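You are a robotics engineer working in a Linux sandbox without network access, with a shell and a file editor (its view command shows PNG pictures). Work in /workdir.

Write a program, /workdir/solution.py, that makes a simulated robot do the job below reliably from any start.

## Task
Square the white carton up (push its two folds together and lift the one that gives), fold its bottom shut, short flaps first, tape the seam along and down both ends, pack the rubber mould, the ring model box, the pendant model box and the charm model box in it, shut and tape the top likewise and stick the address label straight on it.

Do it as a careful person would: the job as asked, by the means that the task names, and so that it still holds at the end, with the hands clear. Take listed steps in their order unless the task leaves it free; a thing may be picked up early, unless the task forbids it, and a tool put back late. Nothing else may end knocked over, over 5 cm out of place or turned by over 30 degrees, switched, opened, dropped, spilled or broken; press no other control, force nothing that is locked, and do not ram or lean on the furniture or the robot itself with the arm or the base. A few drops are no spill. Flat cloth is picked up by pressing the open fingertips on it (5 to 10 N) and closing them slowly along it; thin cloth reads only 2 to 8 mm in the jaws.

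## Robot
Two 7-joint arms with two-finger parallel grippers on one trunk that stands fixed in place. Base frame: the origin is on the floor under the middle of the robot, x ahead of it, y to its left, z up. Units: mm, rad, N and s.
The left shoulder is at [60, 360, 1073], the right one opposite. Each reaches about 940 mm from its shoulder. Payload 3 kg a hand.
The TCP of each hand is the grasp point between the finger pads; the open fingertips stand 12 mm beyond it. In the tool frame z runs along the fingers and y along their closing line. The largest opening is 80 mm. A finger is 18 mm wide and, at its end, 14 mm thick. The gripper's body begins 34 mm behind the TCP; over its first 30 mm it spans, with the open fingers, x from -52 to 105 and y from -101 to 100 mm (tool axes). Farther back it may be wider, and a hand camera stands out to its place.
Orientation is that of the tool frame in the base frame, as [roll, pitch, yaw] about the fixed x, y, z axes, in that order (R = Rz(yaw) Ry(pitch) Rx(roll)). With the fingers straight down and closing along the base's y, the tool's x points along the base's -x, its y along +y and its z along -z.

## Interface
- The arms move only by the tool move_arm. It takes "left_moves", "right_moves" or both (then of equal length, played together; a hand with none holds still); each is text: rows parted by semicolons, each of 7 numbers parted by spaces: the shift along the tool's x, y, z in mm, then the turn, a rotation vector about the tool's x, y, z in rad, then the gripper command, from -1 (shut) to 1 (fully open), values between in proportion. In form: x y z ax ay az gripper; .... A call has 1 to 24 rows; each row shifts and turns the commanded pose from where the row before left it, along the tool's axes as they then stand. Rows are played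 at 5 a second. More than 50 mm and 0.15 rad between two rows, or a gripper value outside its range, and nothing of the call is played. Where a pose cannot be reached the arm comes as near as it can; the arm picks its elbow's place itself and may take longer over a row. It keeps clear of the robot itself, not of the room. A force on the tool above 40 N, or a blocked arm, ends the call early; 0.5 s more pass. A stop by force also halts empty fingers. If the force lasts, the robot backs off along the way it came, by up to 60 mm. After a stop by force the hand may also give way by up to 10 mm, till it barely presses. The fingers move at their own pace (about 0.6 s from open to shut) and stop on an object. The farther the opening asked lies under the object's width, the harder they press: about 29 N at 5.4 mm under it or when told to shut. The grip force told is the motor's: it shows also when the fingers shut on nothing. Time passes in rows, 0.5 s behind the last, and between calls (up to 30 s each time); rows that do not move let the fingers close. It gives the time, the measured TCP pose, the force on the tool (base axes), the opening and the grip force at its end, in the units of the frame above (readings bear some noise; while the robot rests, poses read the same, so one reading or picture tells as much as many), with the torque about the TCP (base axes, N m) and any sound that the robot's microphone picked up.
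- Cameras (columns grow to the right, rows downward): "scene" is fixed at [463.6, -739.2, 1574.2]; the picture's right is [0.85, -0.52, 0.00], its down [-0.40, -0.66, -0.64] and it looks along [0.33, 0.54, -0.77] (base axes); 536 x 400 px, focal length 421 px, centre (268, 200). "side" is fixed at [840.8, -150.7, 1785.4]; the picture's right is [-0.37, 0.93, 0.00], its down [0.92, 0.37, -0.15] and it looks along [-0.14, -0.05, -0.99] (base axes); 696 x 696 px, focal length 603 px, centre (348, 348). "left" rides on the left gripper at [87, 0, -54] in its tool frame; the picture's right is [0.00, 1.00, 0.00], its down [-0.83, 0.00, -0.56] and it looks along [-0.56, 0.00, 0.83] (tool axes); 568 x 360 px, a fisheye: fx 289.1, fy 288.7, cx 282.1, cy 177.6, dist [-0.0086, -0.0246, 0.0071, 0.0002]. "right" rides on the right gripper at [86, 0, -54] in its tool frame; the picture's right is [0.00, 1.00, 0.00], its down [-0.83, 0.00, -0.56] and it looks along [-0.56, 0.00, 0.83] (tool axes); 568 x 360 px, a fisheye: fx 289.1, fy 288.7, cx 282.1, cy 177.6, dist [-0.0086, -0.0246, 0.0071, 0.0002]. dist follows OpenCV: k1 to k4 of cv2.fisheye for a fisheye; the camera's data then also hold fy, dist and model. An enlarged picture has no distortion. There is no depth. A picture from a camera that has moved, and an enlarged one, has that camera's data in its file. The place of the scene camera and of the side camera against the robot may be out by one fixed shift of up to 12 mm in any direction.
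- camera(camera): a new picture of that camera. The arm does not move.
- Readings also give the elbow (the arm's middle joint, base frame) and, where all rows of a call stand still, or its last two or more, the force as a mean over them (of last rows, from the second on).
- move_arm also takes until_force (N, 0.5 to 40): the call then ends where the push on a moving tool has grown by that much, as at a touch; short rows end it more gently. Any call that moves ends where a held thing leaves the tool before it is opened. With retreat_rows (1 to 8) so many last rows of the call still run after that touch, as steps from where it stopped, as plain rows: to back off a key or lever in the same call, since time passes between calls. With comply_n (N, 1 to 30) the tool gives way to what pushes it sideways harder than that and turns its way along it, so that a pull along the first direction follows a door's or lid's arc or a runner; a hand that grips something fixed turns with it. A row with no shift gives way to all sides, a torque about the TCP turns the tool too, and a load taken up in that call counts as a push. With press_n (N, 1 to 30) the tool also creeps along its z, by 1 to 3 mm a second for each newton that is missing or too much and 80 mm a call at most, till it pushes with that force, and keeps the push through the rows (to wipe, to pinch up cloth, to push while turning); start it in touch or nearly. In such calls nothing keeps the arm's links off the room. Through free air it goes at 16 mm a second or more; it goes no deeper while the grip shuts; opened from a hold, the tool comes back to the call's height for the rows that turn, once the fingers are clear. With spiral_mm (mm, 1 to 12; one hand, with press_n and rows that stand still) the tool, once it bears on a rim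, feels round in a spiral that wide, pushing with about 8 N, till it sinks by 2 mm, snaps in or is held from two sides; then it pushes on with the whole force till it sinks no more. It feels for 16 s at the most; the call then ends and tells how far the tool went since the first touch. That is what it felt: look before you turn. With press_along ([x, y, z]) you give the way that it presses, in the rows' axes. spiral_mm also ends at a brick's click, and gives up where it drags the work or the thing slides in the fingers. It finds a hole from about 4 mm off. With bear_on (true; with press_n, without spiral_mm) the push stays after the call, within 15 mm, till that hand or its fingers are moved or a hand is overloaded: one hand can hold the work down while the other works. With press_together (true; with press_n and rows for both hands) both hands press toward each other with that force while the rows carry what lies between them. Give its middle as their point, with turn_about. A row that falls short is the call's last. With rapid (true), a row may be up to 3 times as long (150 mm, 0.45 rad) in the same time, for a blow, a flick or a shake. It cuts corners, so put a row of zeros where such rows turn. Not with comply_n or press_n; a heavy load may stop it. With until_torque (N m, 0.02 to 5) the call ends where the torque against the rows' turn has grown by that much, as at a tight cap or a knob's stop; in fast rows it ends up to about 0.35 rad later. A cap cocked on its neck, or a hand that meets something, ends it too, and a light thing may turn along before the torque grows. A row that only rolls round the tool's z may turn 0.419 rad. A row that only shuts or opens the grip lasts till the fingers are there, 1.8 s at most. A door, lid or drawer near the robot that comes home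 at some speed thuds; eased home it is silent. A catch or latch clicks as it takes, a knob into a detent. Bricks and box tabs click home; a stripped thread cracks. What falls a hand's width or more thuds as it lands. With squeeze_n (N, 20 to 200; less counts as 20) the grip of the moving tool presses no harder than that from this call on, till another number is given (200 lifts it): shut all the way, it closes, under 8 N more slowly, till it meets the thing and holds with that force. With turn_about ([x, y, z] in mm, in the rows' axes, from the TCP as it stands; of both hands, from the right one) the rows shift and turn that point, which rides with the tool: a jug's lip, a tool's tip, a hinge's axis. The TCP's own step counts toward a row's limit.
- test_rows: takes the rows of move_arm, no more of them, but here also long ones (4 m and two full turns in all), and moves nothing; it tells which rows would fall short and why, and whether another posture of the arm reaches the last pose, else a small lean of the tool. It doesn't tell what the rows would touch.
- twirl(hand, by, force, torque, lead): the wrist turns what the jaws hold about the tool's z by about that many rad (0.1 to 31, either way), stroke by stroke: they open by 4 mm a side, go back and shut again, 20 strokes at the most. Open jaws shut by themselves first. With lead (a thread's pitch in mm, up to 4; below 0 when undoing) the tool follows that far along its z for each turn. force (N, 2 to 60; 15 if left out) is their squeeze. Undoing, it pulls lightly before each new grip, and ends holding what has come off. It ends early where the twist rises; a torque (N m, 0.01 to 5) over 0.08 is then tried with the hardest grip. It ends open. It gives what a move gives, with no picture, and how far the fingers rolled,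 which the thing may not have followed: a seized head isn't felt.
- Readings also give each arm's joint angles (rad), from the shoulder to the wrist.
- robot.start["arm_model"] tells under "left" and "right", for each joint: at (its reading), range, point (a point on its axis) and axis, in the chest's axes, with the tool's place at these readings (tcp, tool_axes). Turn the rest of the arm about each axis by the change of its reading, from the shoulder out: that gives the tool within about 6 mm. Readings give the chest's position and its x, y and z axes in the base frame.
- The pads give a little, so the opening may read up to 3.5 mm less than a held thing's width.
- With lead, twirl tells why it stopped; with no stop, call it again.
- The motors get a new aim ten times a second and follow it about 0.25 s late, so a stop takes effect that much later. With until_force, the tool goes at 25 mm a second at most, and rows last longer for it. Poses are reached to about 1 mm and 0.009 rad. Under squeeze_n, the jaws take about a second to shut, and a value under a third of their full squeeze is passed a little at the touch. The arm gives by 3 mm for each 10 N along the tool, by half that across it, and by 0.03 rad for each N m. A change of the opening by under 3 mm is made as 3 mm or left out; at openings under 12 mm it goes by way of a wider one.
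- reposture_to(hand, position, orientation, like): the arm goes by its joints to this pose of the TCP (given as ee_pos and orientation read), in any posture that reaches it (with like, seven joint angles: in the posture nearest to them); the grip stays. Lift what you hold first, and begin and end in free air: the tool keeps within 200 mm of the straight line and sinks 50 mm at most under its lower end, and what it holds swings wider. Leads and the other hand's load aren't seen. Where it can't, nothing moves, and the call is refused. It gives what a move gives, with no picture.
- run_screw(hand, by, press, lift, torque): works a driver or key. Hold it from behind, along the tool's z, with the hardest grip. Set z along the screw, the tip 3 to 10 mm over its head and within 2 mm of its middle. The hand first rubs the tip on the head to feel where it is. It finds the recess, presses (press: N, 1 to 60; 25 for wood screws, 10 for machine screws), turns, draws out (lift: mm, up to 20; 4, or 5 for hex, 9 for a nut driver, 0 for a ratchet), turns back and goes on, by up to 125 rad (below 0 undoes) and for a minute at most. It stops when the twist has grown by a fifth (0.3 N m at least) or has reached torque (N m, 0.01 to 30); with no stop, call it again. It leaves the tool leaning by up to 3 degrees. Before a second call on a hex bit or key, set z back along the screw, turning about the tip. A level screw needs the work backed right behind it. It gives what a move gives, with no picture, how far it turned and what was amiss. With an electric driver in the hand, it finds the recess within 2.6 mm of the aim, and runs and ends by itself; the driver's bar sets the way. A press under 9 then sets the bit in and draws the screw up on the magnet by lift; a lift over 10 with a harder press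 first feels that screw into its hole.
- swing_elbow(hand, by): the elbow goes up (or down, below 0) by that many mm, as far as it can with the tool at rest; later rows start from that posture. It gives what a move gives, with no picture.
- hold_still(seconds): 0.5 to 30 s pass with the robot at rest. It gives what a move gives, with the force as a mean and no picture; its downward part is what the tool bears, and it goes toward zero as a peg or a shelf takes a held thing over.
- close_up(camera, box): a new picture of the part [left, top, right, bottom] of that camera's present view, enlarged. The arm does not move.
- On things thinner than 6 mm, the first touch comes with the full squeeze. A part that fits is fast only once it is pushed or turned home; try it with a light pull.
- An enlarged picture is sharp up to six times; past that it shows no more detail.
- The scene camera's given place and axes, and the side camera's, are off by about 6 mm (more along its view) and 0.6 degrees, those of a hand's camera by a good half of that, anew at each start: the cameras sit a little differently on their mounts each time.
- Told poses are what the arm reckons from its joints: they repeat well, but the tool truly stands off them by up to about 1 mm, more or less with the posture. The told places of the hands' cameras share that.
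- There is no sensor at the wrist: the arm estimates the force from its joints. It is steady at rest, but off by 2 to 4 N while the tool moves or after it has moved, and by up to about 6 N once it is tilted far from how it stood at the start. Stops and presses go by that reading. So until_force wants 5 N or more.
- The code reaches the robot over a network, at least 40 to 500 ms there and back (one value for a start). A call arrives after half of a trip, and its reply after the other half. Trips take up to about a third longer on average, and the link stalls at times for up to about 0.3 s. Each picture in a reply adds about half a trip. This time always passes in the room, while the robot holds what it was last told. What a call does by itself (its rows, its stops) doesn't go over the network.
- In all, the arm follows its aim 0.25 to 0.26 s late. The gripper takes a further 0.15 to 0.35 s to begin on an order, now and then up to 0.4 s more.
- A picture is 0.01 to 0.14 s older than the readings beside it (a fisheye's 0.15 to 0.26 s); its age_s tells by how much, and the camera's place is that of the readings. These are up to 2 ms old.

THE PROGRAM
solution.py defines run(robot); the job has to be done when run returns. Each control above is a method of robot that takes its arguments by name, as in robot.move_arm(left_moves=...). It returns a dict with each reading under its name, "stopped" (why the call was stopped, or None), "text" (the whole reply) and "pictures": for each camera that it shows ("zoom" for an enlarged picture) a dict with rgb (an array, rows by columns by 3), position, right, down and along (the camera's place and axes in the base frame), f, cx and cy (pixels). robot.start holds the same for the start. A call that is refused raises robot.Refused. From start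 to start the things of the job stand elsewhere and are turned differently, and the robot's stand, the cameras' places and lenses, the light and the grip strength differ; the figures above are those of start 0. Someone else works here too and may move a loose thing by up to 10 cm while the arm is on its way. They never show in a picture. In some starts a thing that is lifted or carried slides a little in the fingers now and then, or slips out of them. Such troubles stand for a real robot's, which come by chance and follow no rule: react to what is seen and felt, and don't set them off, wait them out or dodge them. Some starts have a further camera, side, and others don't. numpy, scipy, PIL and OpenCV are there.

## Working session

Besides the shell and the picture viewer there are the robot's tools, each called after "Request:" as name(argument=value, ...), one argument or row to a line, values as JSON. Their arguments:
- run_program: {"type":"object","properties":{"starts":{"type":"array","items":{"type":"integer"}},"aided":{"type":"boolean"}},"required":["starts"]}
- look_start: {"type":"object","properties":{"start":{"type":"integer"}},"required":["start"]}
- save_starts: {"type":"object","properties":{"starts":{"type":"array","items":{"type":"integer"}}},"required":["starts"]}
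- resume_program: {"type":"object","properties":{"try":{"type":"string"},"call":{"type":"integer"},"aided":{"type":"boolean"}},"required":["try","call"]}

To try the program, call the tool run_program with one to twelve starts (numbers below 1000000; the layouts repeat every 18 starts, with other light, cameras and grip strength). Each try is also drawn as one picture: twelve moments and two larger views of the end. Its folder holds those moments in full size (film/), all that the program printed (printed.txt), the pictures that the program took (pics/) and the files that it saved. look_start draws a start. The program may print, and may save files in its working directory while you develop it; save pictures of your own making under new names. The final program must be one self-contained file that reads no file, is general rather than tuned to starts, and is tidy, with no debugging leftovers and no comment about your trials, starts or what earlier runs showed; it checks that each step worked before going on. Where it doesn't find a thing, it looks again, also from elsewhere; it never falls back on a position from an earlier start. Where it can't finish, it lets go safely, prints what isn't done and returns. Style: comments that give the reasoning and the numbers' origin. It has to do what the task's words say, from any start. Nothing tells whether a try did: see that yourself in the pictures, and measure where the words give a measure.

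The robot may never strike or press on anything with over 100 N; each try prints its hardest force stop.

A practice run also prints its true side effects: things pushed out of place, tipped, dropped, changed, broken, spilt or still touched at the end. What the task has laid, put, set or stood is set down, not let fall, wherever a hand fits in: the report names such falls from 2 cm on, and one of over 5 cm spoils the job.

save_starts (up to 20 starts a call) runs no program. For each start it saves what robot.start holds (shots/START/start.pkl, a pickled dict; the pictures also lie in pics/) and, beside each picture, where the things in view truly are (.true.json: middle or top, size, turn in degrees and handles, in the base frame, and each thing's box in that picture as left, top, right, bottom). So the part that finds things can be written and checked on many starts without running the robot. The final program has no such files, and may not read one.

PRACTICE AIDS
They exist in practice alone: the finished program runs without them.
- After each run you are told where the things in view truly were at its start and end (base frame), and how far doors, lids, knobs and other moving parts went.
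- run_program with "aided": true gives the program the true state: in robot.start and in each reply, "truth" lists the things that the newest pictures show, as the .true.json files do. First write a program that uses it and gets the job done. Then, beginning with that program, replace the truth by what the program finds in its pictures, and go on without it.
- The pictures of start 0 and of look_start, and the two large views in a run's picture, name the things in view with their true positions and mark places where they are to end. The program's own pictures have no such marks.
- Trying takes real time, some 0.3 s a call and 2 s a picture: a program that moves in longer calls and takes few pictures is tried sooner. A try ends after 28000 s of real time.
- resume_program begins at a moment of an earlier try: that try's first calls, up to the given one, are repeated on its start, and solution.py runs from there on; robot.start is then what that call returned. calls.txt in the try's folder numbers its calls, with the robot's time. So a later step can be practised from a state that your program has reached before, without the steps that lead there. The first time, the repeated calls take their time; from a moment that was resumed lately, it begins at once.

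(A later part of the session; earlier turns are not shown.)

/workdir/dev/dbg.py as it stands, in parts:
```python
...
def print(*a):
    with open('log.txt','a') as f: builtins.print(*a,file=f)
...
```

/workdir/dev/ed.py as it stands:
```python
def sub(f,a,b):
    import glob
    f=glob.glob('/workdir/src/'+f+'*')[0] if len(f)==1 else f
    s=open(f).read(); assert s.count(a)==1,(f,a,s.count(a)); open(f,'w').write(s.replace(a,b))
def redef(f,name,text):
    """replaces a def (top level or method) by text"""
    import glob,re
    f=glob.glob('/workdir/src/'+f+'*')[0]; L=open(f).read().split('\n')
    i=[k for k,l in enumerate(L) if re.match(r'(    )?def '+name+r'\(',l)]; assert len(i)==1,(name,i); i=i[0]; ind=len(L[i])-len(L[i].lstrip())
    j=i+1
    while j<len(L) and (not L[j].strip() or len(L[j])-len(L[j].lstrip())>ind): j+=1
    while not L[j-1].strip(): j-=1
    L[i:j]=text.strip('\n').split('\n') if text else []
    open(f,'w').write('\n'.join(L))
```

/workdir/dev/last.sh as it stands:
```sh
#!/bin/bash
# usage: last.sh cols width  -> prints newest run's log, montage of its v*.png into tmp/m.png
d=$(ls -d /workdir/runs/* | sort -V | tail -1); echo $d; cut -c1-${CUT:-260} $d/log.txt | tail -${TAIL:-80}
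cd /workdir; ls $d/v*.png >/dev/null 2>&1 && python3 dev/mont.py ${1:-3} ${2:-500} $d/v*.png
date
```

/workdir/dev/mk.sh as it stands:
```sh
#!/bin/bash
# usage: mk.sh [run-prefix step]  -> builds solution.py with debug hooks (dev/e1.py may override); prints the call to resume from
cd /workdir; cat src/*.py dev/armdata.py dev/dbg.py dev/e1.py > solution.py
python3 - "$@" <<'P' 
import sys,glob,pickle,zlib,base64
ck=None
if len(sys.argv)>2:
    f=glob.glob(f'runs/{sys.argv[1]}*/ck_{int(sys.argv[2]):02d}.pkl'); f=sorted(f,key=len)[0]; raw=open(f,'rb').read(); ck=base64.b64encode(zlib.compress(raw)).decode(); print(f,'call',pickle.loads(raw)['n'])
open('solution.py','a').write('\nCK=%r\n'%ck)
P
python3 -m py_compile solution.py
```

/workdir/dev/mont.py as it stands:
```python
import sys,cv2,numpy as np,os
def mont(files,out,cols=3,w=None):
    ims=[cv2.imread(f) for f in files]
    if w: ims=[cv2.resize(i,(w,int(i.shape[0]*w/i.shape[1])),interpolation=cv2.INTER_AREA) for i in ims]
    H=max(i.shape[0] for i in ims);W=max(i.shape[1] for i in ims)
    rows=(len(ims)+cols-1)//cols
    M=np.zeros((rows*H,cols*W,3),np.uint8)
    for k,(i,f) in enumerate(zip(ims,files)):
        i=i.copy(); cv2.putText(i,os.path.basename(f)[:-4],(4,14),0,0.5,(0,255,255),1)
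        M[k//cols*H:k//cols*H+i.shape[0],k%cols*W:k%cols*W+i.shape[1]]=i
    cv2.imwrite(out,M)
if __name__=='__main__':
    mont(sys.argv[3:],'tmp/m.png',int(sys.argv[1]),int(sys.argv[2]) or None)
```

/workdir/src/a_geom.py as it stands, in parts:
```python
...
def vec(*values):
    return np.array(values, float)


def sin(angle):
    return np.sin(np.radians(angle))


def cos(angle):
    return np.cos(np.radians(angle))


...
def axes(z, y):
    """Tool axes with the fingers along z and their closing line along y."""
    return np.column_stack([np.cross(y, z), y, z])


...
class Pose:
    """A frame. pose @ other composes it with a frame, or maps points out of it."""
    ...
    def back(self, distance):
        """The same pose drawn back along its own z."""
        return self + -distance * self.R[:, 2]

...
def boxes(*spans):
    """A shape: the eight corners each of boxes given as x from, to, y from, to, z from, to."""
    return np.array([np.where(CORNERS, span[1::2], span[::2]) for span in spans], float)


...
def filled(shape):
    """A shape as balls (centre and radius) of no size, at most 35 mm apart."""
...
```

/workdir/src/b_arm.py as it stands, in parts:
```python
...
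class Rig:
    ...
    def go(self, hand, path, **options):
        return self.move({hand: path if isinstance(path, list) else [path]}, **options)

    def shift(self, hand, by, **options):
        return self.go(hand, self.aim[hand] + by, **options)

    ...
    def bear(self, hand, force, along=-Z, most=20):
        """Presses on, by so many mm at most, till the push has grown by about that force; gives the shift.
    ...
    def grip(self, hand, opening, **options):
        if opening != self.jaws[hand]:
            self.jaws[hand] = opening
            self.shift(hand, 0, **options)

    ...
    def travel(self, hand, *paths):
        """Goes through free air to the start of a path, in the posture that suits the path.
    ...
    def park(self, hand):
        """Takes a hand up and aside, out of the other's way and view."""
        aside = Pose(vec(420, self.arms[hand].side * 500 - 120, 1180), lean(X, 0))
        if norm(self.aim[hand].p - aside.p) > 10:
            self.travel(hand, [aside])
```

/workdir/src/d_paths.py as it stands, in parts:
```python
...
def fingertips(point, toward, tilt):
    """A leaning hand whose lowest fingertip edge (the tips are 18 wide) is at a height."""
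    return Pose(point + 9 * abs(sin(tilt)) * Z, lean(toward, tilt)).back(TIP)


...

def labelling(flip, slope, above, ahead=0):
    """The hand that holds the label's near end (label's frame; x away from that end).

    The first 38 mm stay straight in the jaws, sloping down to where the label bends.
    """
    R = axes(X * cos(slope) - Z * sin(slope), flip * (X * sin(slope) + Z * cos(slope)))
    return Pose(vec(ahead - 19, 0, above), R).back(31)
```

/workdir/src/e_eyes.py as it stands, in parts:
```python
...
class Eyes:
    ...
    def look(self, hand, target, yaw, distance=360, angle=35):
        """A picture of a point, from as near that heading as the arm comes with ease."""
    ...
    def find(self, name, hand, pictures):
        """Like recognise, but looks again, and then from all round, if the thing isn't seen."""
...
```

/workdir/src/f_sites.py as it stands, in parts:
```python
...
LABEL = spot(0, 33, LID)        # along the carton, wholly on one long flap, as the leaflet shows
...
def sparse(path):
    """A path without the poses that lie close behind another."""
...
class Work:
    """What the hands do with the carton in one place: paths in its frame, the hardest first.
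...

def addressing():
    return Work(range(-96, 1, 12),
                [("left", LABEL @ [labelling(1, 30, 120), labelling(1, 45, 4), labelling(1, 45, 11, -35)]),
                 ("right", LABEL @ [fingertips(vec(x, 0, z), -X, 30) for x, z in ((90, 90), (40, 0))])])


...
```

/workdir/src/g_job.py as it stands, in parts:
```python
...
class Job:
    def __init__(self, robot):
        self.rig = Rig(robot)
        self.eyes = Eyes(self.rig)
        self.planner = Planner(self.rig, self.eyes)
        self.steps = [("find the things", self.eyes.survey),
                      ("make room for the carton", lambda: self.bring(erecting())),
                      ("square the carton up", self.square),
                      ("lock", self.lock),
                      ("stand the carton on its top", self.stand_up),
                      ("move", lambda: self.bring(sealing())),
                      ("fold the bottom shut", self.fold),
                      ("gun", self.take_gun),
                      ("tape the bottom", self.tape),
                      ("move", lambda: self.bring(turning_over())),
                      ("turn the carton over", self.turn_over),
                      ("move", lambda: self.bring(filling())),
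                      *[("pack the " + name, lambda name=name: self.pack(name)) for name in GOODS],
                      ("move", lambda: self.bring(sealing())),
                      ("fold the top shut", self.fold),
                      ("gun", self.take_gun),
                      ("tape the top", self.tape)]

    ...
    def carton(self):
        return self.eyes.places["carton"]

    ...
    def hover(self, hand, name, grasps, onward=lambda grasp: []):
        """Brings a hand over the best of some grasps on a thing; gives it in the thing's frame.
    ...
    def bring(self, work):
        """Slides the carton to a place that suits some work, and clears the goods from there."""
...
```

Request:
resume_program(
  try="072_start0",
  call=371,
  aided=true,
)

```text
start 0: the program ran to its end; ended at 788 s after 144 calls; force stops 0; side effects: none; picture: runs/078_start0/film.png
truly, at the start (base frame, mm): white carton middle [691.0, -287.0, 742.0], turned -70.0 degrees; rubber mould middle [670.0, 6.0, 750.0], turned 47.0 degrees; white carton inside top [652.0, -302.0, 818.0], turned -70.0 degrees; ring model box middle [591.0, -114.0, 758.0], turned 56.0 degrees; pendant model box middle [572.0, 30.0, 755.0], turned -119.0 degrees; charm model box middle [727.0, 161.0, 755.0], turned -25.0 degrees; address label middle [805.0, -32.0, 815.0], turned -98.0 degrees; white carton left bottom flap middle [604.0, -287.0, 748.0], turned to 0.0 degrees (shut 90.0, open 0.0); white carton front bottom flap middle [610.0, -317.0, 742.0], turned to 0.0 degrees (shut 90.0, open 0.0); white carton left wall middle [681.0, -259.0, 748.0], turned to 2.0 degrees (shut 90.0, open 0.0); white carton back bottom flap middle [662.0, -458.0, 751.0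], turned to 0.0 degrees (shut 90.0, open 0.0); label feeder middle [831.0, -36.0, 777.0], turned -98.0 degrees; white carton left top flap middle [758.0, -230.0, 748.0], turned to 0.0 degrees (shut 90.0, open 0.0); white carton back wall middle [743.0, -428.0, 751.0], turned to 178.0 degrees (shut 90.0, open 0.0); white carton front top flap middle [772.0, -257.0, 742.0], turned to 0.0 degrees (shut 90.0, open 0.0); covering rubber slab middle [725.0, 500.0, 745.0], turned -90.0 degrees
truly, at the end (base frame, mm): white carton middle [583.0, -369.0, 790.0], turned 149.0 degrees; rubber mould middle [641.0, -267.0, 754.0], turned 149.0 degrees; white carton inside top [622.0, -304.0, 748.0], turned 149.0 degrees; ring model box middle [601.0, -340.0, 762.0], turned -120.0 degrees; pendant model box middle [639.0, -274.0, 780.0], turned 59.0 degrees; charm model box middle [596.0, -343.0, 795.0], turned 149.0 degrees; address label middle [805.0, -32.0, 815.0], turned -98.0 degrees; white carton front top flap middle [582.0, -370.0, 876.0], turned to -1.5 degrees (shut 90.0, open 0.0); white carton left top flap middle [714.0, -358.0, 872.0], turned to -0.4 degrees (shut 90.0, open 0.0); white carton back top flap middle [661.0, -236.0, 876.0], turned to -1.4 degrees (shut 90.0, open 0.0); white carton right top flap middle [530.0, -248.0, 872.0], turned to -0.4 degrees (shut 90.0, open 0.0); white carton left wall middle [713.0, -358.0, 790.0], turned to 89.2 degrees (shut 90.0, open 0.0); white carton back wall middle [660.0, -236.0, 790.0], turned to 90.8 degrees (shut 90.0, open 0.0); white carton right wall middle [530.0, -248.0, 790.0], turned to 89.2 degrees (shut 90.0, open 0.0); white carton left bottom flap middle [680.0, -338.0, 746.0], turned to 89.8 degrees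 (shut 90.0, open 0.0); white carton front bottom flap middle [603.0, -337.0, 742.0], turned to 90.1 degrees (shut 90.0, open 0.0)
truly, parts that move: white carton left bottom flap turns from 90 (shut) to 0 (open) degrees: 0 at the start, 0 to 89.9 on the way, 89.8 at the end; white carton front bottom flap turns from 90 (shut) to 0 (open) degrees: 0 at the start, 0 to 90.2 on the way, 90.1 at the end; white carton left wall turns from 90 (shut) to 0 (open) degrees: 2 at the start, 2 to 89.2 on the way, 89.2 at the end; white carton back bottom flap turns from 90 (shut) to 0 (open) degrees: 0 at the start, 0 to 90.2 on the way, 90.1 at the end; white carton left top flap turns from 90 (shut) to 0 (open) degrees: 0 at the start, -0.4 to 0 on the way, -0.4 at the end; white carton back wall turns from 90 (shut) to 0 (open) degrees: 178 at the start, 90.8 to 178 on the way, 90.8 at the end; white carton front top flap turns from 90 (shut) to 0 (open) degrees: 0 at the start, -1.5 to 0.2 on the way, -1.5 at the end; white carton back top flap turns from 90 (shut) to 0 (open) degrees: -1 at the start, -1.4 to -1 on the way, -1.4 at the end
```

```bash
cd /workdir && CUT=150 dev/last.sh 4 300 | grep -v -E "held|hop"
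```

```text
/workdir/runs/078_start0
== 11 move #371 t=563
  site [ 625. -300.  789.] -30  [0.25 0.25 0.05] 3s
  see carton #378 [ 607.8 -299.6  789.2] -6.4 moved 0.5 0.5 q94/1 sk90.2 [-0. -1.  0.  1.] TRUE [ 608.  -300.2  790. ] y174.0 sk[89.2] Kt-1 fb90 rb90 
  see carton #386 [ 620.5 -302.9  789.2] -30.3 moved 5.3 0.3 q90/1 sk91.8 [ 1. -2.  5.  2.] TRUE [ 624.5 -301.8  790. ] y150.0 sk[89.2] Kt-1 fb90 lb90
== 12 pack the rubber mould #386 t=586
  see rubber #391 [670.5   5.6 739.5] -43.1 moved 0.5 0.1 q72/9 true [670.0, 6.0, 750.0] 47.0
picked t=601 r p[687.  -11.4 892.9] F[ 1.8  1.2 -2.6] o46.6
  see carton #401 [ 623.3 -299.9  789.2] -30.1 moved 4.1 0.2 q93/1 sk90.6 [ 0. -2. -0. -2.] TRUE [ 624.5 -301.8  790. ] y150.0 sk[89.2] Kb90 Kt-1 rb90
down t=622 r p[ 649.6 -254.9  784.6] F[-0.3  0.9 -1.1] o46.6
[ 0.19 52.08 -4.65] -25.25
  T v02_in rubber [640, -271, 765] y149.0 t17 carton [585, -370, 790] y150.0 t90 Kbf=90 Ktf=-1 fbf=90 lbf=90 lw=89.2 rbf=90
  T  rubber [642, -268, 754] y150.0 t0 carton [585, -370, 790] y150.0 t90 Kbf=90 Ktf=-1 ftf=-2 lw=89.2 rbf=90
== 13 pack the ring model box #412 t=628
  see ring #419 [581.9 173.5 739.5] -123.7 moved 2.8 0.3 q82/1 true [582.0, 171.0, 758.0] 57.0
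picked t=644 r p[588.2 181.7 908.3] F[ 1.2  1.5 -3.1] o50.6
  see carton #429 [ 621.3 -305.2  789.2] -30.4 moved 5.7 0.3 q95/1 sk90.6 [-0. -2. -0. -2.] TRUE [ 623. -303.  790.] y150.0 sk[89.2] Kt-1 fb90 ft-2 rb
down t=675 r p[ 596.2 -350.4  784.2] F[ 0.4 -2.   0.8] o50.6
[  1.31 -51.7   -5.05] -10.25
  T v04_in ring [603, -339, 763] y-120.0 t2 carton [585, -368, 790] y149.0 t90 Kbf=90 fbf=90 ftf=-2 lbf=90 lw=89.2 rbf=90
  T  ring [602, -339, 762] y-120.0 t0 carton [585, -369, 790] y150.0 t90 Ktf=-1 fbf=90 ftf=-2 lbf=90 lw=89.2
== 14 pack the pendant model box #445 t=680
  see pendant #453 [570.3  28.5 739.5] -119.6 moved 2.8 0.6 q80/1 true [572.0, 30.0, 755.0] -119.0
picked t=700 r p[561.5  11.  902.9] F[-0.4 -2.1 -2.4] o46.7
  see carton #464 [ 622.8 -300.4  789.2] -30.6 moved 5.0 0.1 q95/1 sk89.9 [ 0. -2. -1. -2.] TRUE [ 623. -302.  790.] y150.0 sk[89.2] Kb90 Kt-1 ft-2 lb
down t=721 r p[ 649.1 -256.2  797.3] F[ 1.2  2.5 -0.3] o46.7
[ 0.14 51.46  8.05] 4.75
  T v06_in pendant [638, -275, 780] y60.0 t0 carton [583, -371, 790] y149.0 t90 Kbf=90 Ktf=-1 fbf=90 lbf=90 lw=89.2 rbf=90
  T  pendant [638, -276, 780] y60.0 t0 carton [583, -371, 790] y149.0 t90 Kbf=90 Ktf=-1 ftf=-1 lw=89.2 rbf=90
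== 15 pack the charm model box #475 t=727
  see charm #480 [725.2 161.6 739.5] -25.6 moved 3.2 0.5 q80/1 true [727.0, 161.0, 755.0] -25.0
picked t=740 r p[728.3 167.8 901.5] F[ 0.5  1.8 -2.4] o58.6
  see carton #490 [ 618.6 -305.6  789.2] -30.9 moved 6.7 0.3 q95/1 sk90.6 [-0. -2.  0. -2.] TRUE [ 621.  -304.5  790. ] y149.0 sk[89.2] Kt-1 fb90 ft-1
down t=772 r p[ 593.2 -348.4  813.5] F[-0.7 -2.   1.9] o58.6
[  0.21 -49.76  24.25] 19.75
  T v08_in charm [597, -341, 795] y149.0 t1 carton [584, -368, 790] y149.0 t90 Kbf=90 fbf=90 ftf=-2 lbf=90 lw=89.2 rbf=90
  T  charm [596, -343, 795] y149.0 t0 carton [583, -369, 790] y149.0 t90 Ktf=-1 fbf=90 ftf=-2 lw=89.2 rbf=90
  T v09_res charm [596, -343, 795] y149.0 t0 pendant [639, -274, 780] y59.0 t0 ring [601, -340, 762] y-120.0 t0 rubber [641, -267, 754] y149.0 t0 cart
DONE #515 t=788
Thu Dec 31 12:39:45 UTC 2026
```

View /workdir/tmp/m.png

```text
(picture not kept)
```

```bash
cd /workdir && cp -r src bak/src_c8b && for r in 047 050; do echo "#### $r"; awk '/^def main|^def exp|^def job/{p=1} p' runs/${r}_*/solution.py | tail -42 | cut -c1-230; done
```

```text
#### 047
#### 050
```

```bash
cd /workdir && for r in 047 050; do echo "#### $r"; tail -26 runs/${r}_*/solution.py | cut -c1-220; done; ls runs/047*/v*.png runs/049*/v*.png runs/050*/v*.png | cut -d/ -f2,3 | tr '\n' ' '; python3 dev/mont.py 4 300 $(ls runs/047*/v*.png | head -4) $(ls runs/050*/v*.png | tail -4)
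```

```text
#### 047
def setup(robot):
    rig=Rig(robot)
    rig.room={'table':Block(spot(765,0,0),(800,3000,740)),'leaflet':Block(spot(900,-190,740,0),(193,420,265),True),'feeder':Block(spot(735,122,740,29),(150,120,78))}
    return rig
def clasp(side,roll,tilt,gap,height):
    """carton frame; side=+1 left. roll about y by which the carton has turned"""
    body=Pose(height*Z,turn(Y,roll))
    return (body@Pose(vec(0,side*(78.5+gap),-25),lean(-side*Y,90-tilt))).back(12)+side*Y*9*abs(sin(tilt))
def run(robot):
  try:
    rig=setup(robot); snap('side'); C=truecarton(-1); print(C.p,C.yaw); rig.room['carton']=Block(C,(217,157,176))
    L=spot(719,113,815,29); a=37
    R=axes(X*cos(a)-Z*sin(a),X*sin(a)+Z*cos(a))
    best=None
    for sg in(1,-1):
        G=Pose(vec(-57+19,0,0),R@np.diag([sg,sg,1])).back(12)
        path=L@[G+vec(-50,0,120),G+vec(-40,0,0),G,G+vec(-10,0,30),G+vec(-40,0,150)]
        e=rig.arms['left'].postures(subdivide([path],50,.2),rig.room.values(),96)[1][0]; print(sg,e)
        if best is None or e>best[0]: best=(e,path)
    path=best[1]; rig.grip('left',36); rig.travel('left',path); rig.go('left',path[1]); rig.go('left',path[2],step=8); st('in',['left'])
    T=L@vec(-30,0,0); snap('scene','in',T,110,['label'])
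    rig.grip('left',0); st('grip',['left']); snap('scene','grip',T,110,['label']); snap('left','grip',None,110,['label'])
    for d in(vec(0,0,10),vec(0,0,20),vec(0,0,40),vec(-30,0,80)):
        rig.shift('left',L.R@d,step=5); st(d,['left']); snap('scene','up',rig.pose('left').p+L.R@vec(30,0,0),110,['label'])
    snap('left','up',None,110,['label'])
  except Exception: print(traceback.format_exc())
#### 050
def truecarton(up):
    T=DBG['truth']; c=vec(*T['white carton']['centre']); a=T['white carton']['yaw']; u=turn(Z,a)@X; w=np.cross(Z,u)*-up
    th=[t['now'] for n,t in T.items() if n.endswith(('left wall','right wall'))]; th=th[0] if th else 90
    m=c+76.75*(u*cos(th)+w*sin(th)); return spot(m[0],m[1],740,wrap(a+30,180)-30)
def setup(robot):
    rig=Rig(robot)
    rig.room={'table':Block(spot(765,0,0),(800,3000,740)),'leaflet':Block(spot(900,-190,740,0),(193,420,265),True),'feeder':Block(spot(735,122,740,29),(150,120,78))}
    return rig
def clasp(side,roll,tilt,gap,height):
    """carton frame; side=+1 left. roll about y by which the carton has turned"""
    body=Pose(height*Z,turn(Y,roll))
    return (body@Pose(vec(0,side*(78.5+gap),-25),lean(-side*Y,90-tilt))).back(12)+side*Y*9*abs(sin(tilt))
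def run(robot):
  try:
    rig=setup(robot); snap('side'); C=truecarton(-1); rig.room['carton']=Block(C,(217,157,176))
    L=C@spot(0,-30,174); T=L.p+20*Z
    p=lambda x,z,t=30: L@Pose(vec(x,0,z+9*sin(t)),lean(-X,t)).back(12)
    rig.grip('right',30); rig.travel('right',[p(90,90),p(40,0),p(-50,0,0)]); rig.go('right',p(40,10)); rig.go('right',p(40,-5),until_force=7); rig.shift('right',-5*Z); st('press'); tr('',['address'])
    rig.grip('left',10); st('open'); snap('left','open',None,110,['address'])
    for k in range(7): rig.shift('left',C.R@vec(-3 if k<5 else -10,0,1),step=3,rest=2); st(k); snap('left','b%d'%k if k in(2,6) else None,None,110,['address'])
    rig.shift('left',C.R@vec(-60,0,60)); snap('left','up',None,110,['address'])
    P=L@vec(0,270,130); rig.travel('left',[campose(P,T,-np.cross(T-P,Z))])
    rig.shift('right',12*Z); rig.go('right',p(40,8,0)); rig.go('right',p(40,-3,0),step=4)
    for k in range(3): rig.shift('right',C.R@vec(-28,0,0),step=6); st('wipe',['right']); snap('left','w%d'%k,T,110,['address'])
    rig.shift('right',100*Z); snap('left','up',T,110,['address']); print(DBG['truth']['address label'])
  except Exception: print(traceback.format_exc())
047_start13/v01_in.png 047_start13/v02_grip.png 047_start13/v03_grip.png 047_start13/v04_up.png 047_start13/v05_up.png 047_start13/v06_up.png 047_start13/v07_up.png 047_start13/v08_up.png 049_start13/v01_open.png 049_start13/v02_b1.png 049_start13/v03_b3.png 049_start13/v04_up.png 050_start13/v01_open.png 050_start13/v02_b2.png 050_start13/v03_b6.png 050_start13/v04_up.png 050_start13/v05_w0.png 050_start13/v06_w1.png 050_start13/v07_w2.png 050_start13/v08_up.png 
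```

View /workdir/tmp/m.png

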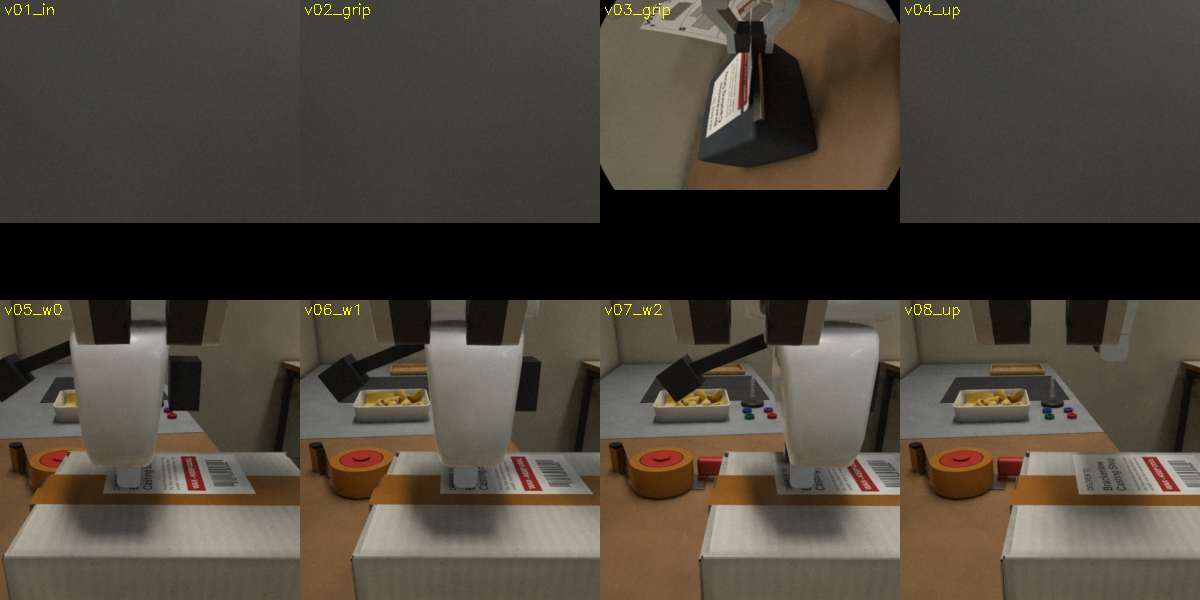

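```bash
cd /workdir && tail -14 runs/048_*/solution.py | cut -c1-260; grep -E "address|grip|^in" runs/047_*/log.txt | cut -c1-130 | head -12; grep -E "address" runs/048_*/log.txt runs/050_*/log.txt | cut -d: -f2- | cut -c1-70 | uniq | tail -22 | awk 'NR%2==0'; tail -1 runs/050_*/log.txt | cut -c1-400
```

```text
    L=C@spot(0,-30,174)
    def hold(a,up,back=0): return L@Pose(vec(-19-back,0,up),axes(X*cos(a)-Z*sin(a),sg*(X*sin(a)+Z*cos(a)))).back(31)
    P=L@vec(0,-260,90); T=L.p+20*Z; rig.travel('right',[campose(P,T,-np.cross(T-P,Z))])
    path=[hold(30,120),hold(30,60),hold(45,4)]
    rig.travel('left',path)
    for a,up,back in((30,65,-18),(30,50,-18),(33,35,-9),(38,20,-3),(45,4,0)):
        rig.go('left',hold(a,up,back),step=5,rest=2); st(up,['left']); snap('right','l%d'%up,T,110,['label'])
    R=lean(Y,0); p=lambda x,z: L@Pose(vec(x,0,z+12),lean(-X,0))
    rig.grip('right',36); rig.travel('right',[p(75,90),p(40,0),p(-50,0)]); rig.go('right',p(42,10)); rig.go('right',p(42,-5),until_force=7); rig.shift('right',-2*Z); st('press'); tr('',['label'])
    rig.grip('left',10); st('open'); tr('',['label'])
    for k in range(4): rig.go('left',rig.aim['left'].back(8),step=3); st(k,['left']); tr('',['label'])
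    snap('left','out',None,110,['label'])
    rig.shift('left',C.R@vec(-100,100,120)); rig.shift('right',100*Z); snap('right','up',None,110,['label'])
  except Exception: print(traceback.format_exc())
in t=427 l p[676.8  90.7 822.4] F[ 0.1 -0.6 -0.1] o36.0
  T v01_in address [719, 113, 815] y-61.0 t0 label [741, 125, 777] y-61.0 t0 carton [598, -243, 864] y-7.0 t90 Kbf=90 Ktf=0 Kw=91.
grip t=428 l p[677.1  90.  833.9] F[-3.4  3.1 21.5] o0.8
  T v02_grip address [721, 114, 825] y-61.0 t0 label [742, 125, 777] y-61.0 t0 carton [598, -243, 864] y-7.0 t90 Kbf=90 Ktf=0 Kw=9
  T v03_grip address [721, 114, 825] y-61.0 t0 label [742, 125, 777] y-61.0 t0 carton [598, -243, 864] y-7.0 t90 Kbf=90 Ktf=0 Kw=9
  T v04_up address [722, 114, 826] y-61.0 t0 label [742, 125, 777] y-61.0 t0 carton [598, -243, 864] y-7.0 t90 Kbf=90 Ktf=0 Kw=91.
  T v05_up address [720, 113, 835] y-61.0 t20 label [742, 125, 777] y-61.0 t0 carton [598, -243, 864] y-7.0 t90 Kbf=90 Ktf=0 Kw=91
  T v06_up address [710, 108, 855] y-61.0 t46 label [742, 125, 777] y-61.0 t0 carton [598, -243, 864] y-7.0 t90 Kbf=90 Ktf=0 Kw=91
  T v07_up address [682, 92, 933] y-61.0 t49 label [742, 125, 777] y-61.0 t0 carton [598, -243, 864] y-7.0 t90 Kbf=90 Ktf=0 Kw=91.
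  T v08_up address [682, 92, 933] y-61.0 t49 label [742, 125, 777] y-61.0 t0 carton [598, -243, 864] y-7.0 t90 Kbf=90 Ktf=0 Kw=91.
  T v03_l50 address [620, -199, 948] y-97.0 t39 carton [598, -243, 864
  T v05_l20 address [613, -198, 935] y-97.0 t20 carton [598, -243, 864
  T  address [613, -198, 928] y-97.0 t0 carton [598, -243, 864] y-7.0 
  T  address [611, -197, 926] y-97.0 t0 carton [597, -243, 864] y-7.0 
  T v02_b2 address [611, -197, 924] y-97.0 t0 carton [597, -243, 864] 
  T  address [608, -197, 914] y-97.0 t0 carton [597, -243, 864] y-7.0 
  T v04_up address [608, -197, 914] y-97.0 t0 carton [597, -243, 864] 
  T v06_w1 address [554, -191, 914] y-97.0 t0 carton [544, -236, 864] 
  T v08_up address [525, -187, 914] y-97.0 t0 carton [515, -232, 864] 
{'name': 'address label', 'centre': [525.0, -187.0, 914.0], 'size': [76.0, 114.0, 0.0], 'yaw': -97.0, 'tilt': 0, 'foot_top_z': [914.0, 915.0]}
```

View /workdir/start0/pics/000_side.png

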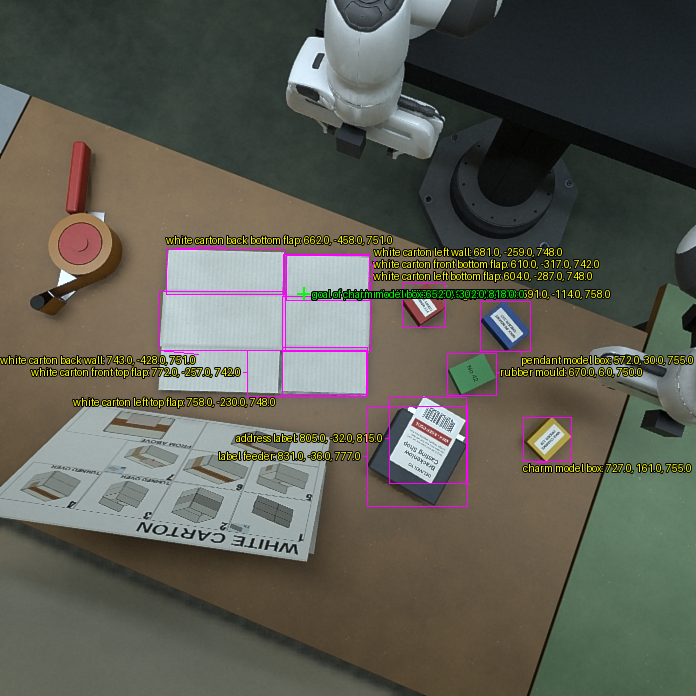

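```bash
cd /workdir && export OMP_NUM_THREADS=1 && cat > tmp/e.py <<'E'
exec(open('dev/ed.py').read())
redef('d','labelling','''
def holding_label(slope, above, ahead=0):
    """The left hand with the label's free end (label's frame; x away from that end).

    The first 38 mm stay straight in the jaws, sloping down to where the label bends.
    """
    R = axes(X * cos(slope) - Z * sin(slope), X * sin(slope) + Z * cos(slope))
    return Pose(vec(ahead - 19, 0, above), R).back(31)


def labelling():
    """The label's drooping end lands first and stays put while the rest comes down on the lid.
    Gives that way, and the way on which the jaws then slip off the glue."""
    return [[holding_label(*k) for k in part] for part in (
        ((30, 140, 15), (30, 70, 15), (30, 50, 15), (33, 35, 6), (38, 20, 0), (45, 4, -3)),
        ((45, 9, -18), (45, 11, -40)))]


def dabbing(x, tilt=0):
    """The right hand comes down onto the label; leaning, it leaves the left one room."""
    return [fingertips(vec(x + (z - 4) * sin(tilt), 0, z), -X, tilt) for z in (90, 4)]
''')
redef('f','addressing','''
def addressing():
    return Work(range(-96, 1, 12), [("left", LABEL @ sum(labelling(), [])),
                                    ("right", LABEL @ (dabbing(40, 30) + dabbing(-48)))])
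''')
sub('g','''

def run(robot):''','''
    # ------------------------------------------------------------ the label

    def take_label(self):
        rig, eyes = self.rig, self.eyes
        rig.grip("left", 60)
        self.hover("left", "feeder", lambda: [holding_label(30, 0, -25)])
        feeder = eyes.places["feeder"]
        rig.go("left", feeder @ [holding_label(30, 0, -25), holding_label(30, 0)], step=10); snap('left','pre')
        rig.grip("left", 0, squeeze_n=200); st('pinch',['left']); snap('left','pinch',None,0,['label'])
        rig.go("left", feeder @ [holding_label(30, 40), holding_label(30, 150, -30)], step=8); st('up',['left']); snap('left','up',None,0,['label'])
        rig.load["left"] = filled(boxes((-38, 38, -60, 0, 0, 100)))

    def stick_label(self):
        rig, eyes = self.rig, self.eyes
        rig.travel("left", self.carton @ LABEL @ sparse(sum(labelling(), [])))
        rig.grip("right", 30)
        eyes.find("carton", "right", [eyes.look("right", self.carton.p, self.carton.yaw + 110, 340, 40)]); snap('right','hov',None,0,['address'])
        label = self.carton @ LABEL; print('goal',label.p,label.yaw)
        lay, leave = label @ labelling()
        rig.go("left", lay, step=6)
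        rig.go("right", rig.travel("right", label @ (dabbing(40, 30) + dabbing(-48)))[1], step=20); snap('right','lay',None,0,['address'])
        rig.bear("right", 12)
        rig.grip("left", 10)
        rig.go("left", leave, step=1.5)
        rig.shift("left", label.R @ vec(-90, 0, 90)); snap('left','off',None,0,['address'])
        rig.shift("right", 20 * Z)
        for x, opening in ((0, 30), (-30, 30), (-48, 44), (30, 44), (48, 44)):
            down = label @ dabbing(x)[1]
            rig.jaws["right"] = opening
            rig.go("right", [down + 25 * Z, down], step=12)
            rig.bear("right", 12)
            rig.shift("right", 30 * Z)
        rig.shift("right", 100 * Z)
        rig.park("left")
        eyes.look("right", label.p, label.yaw, 260, 10); snap('right','res',None,0,['address'])


def run(robot):''')
sub('g','''("tape the top", self.tape)]''','''("tape the top", self.tape),
                      ("move", lambda: self.bring(addressing())),
                      ("take the label", self.take_label),
                      ("stick the label on", self.stick_label)]''')
E
python3 tmp/e.py; cat > dev/e1.py <<'E'
def after(job):
    L=job.rig.room['leaflet'][0]; job.rig.park('right'); snap('scene','leaf',L.mean(0)*.4+.6*L[0],110)
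_st=st
def st(tag,*a):
    if tag not in ('0','18','40','95','cr'): _st(tag,*a)
_sn=snap
def snap(c,n=None,*a): return n and _sn(c,n,*a)
E
dev/mk.sh 078 16
```

```text
runs/078_start0/ck_16.pkl call 506
```

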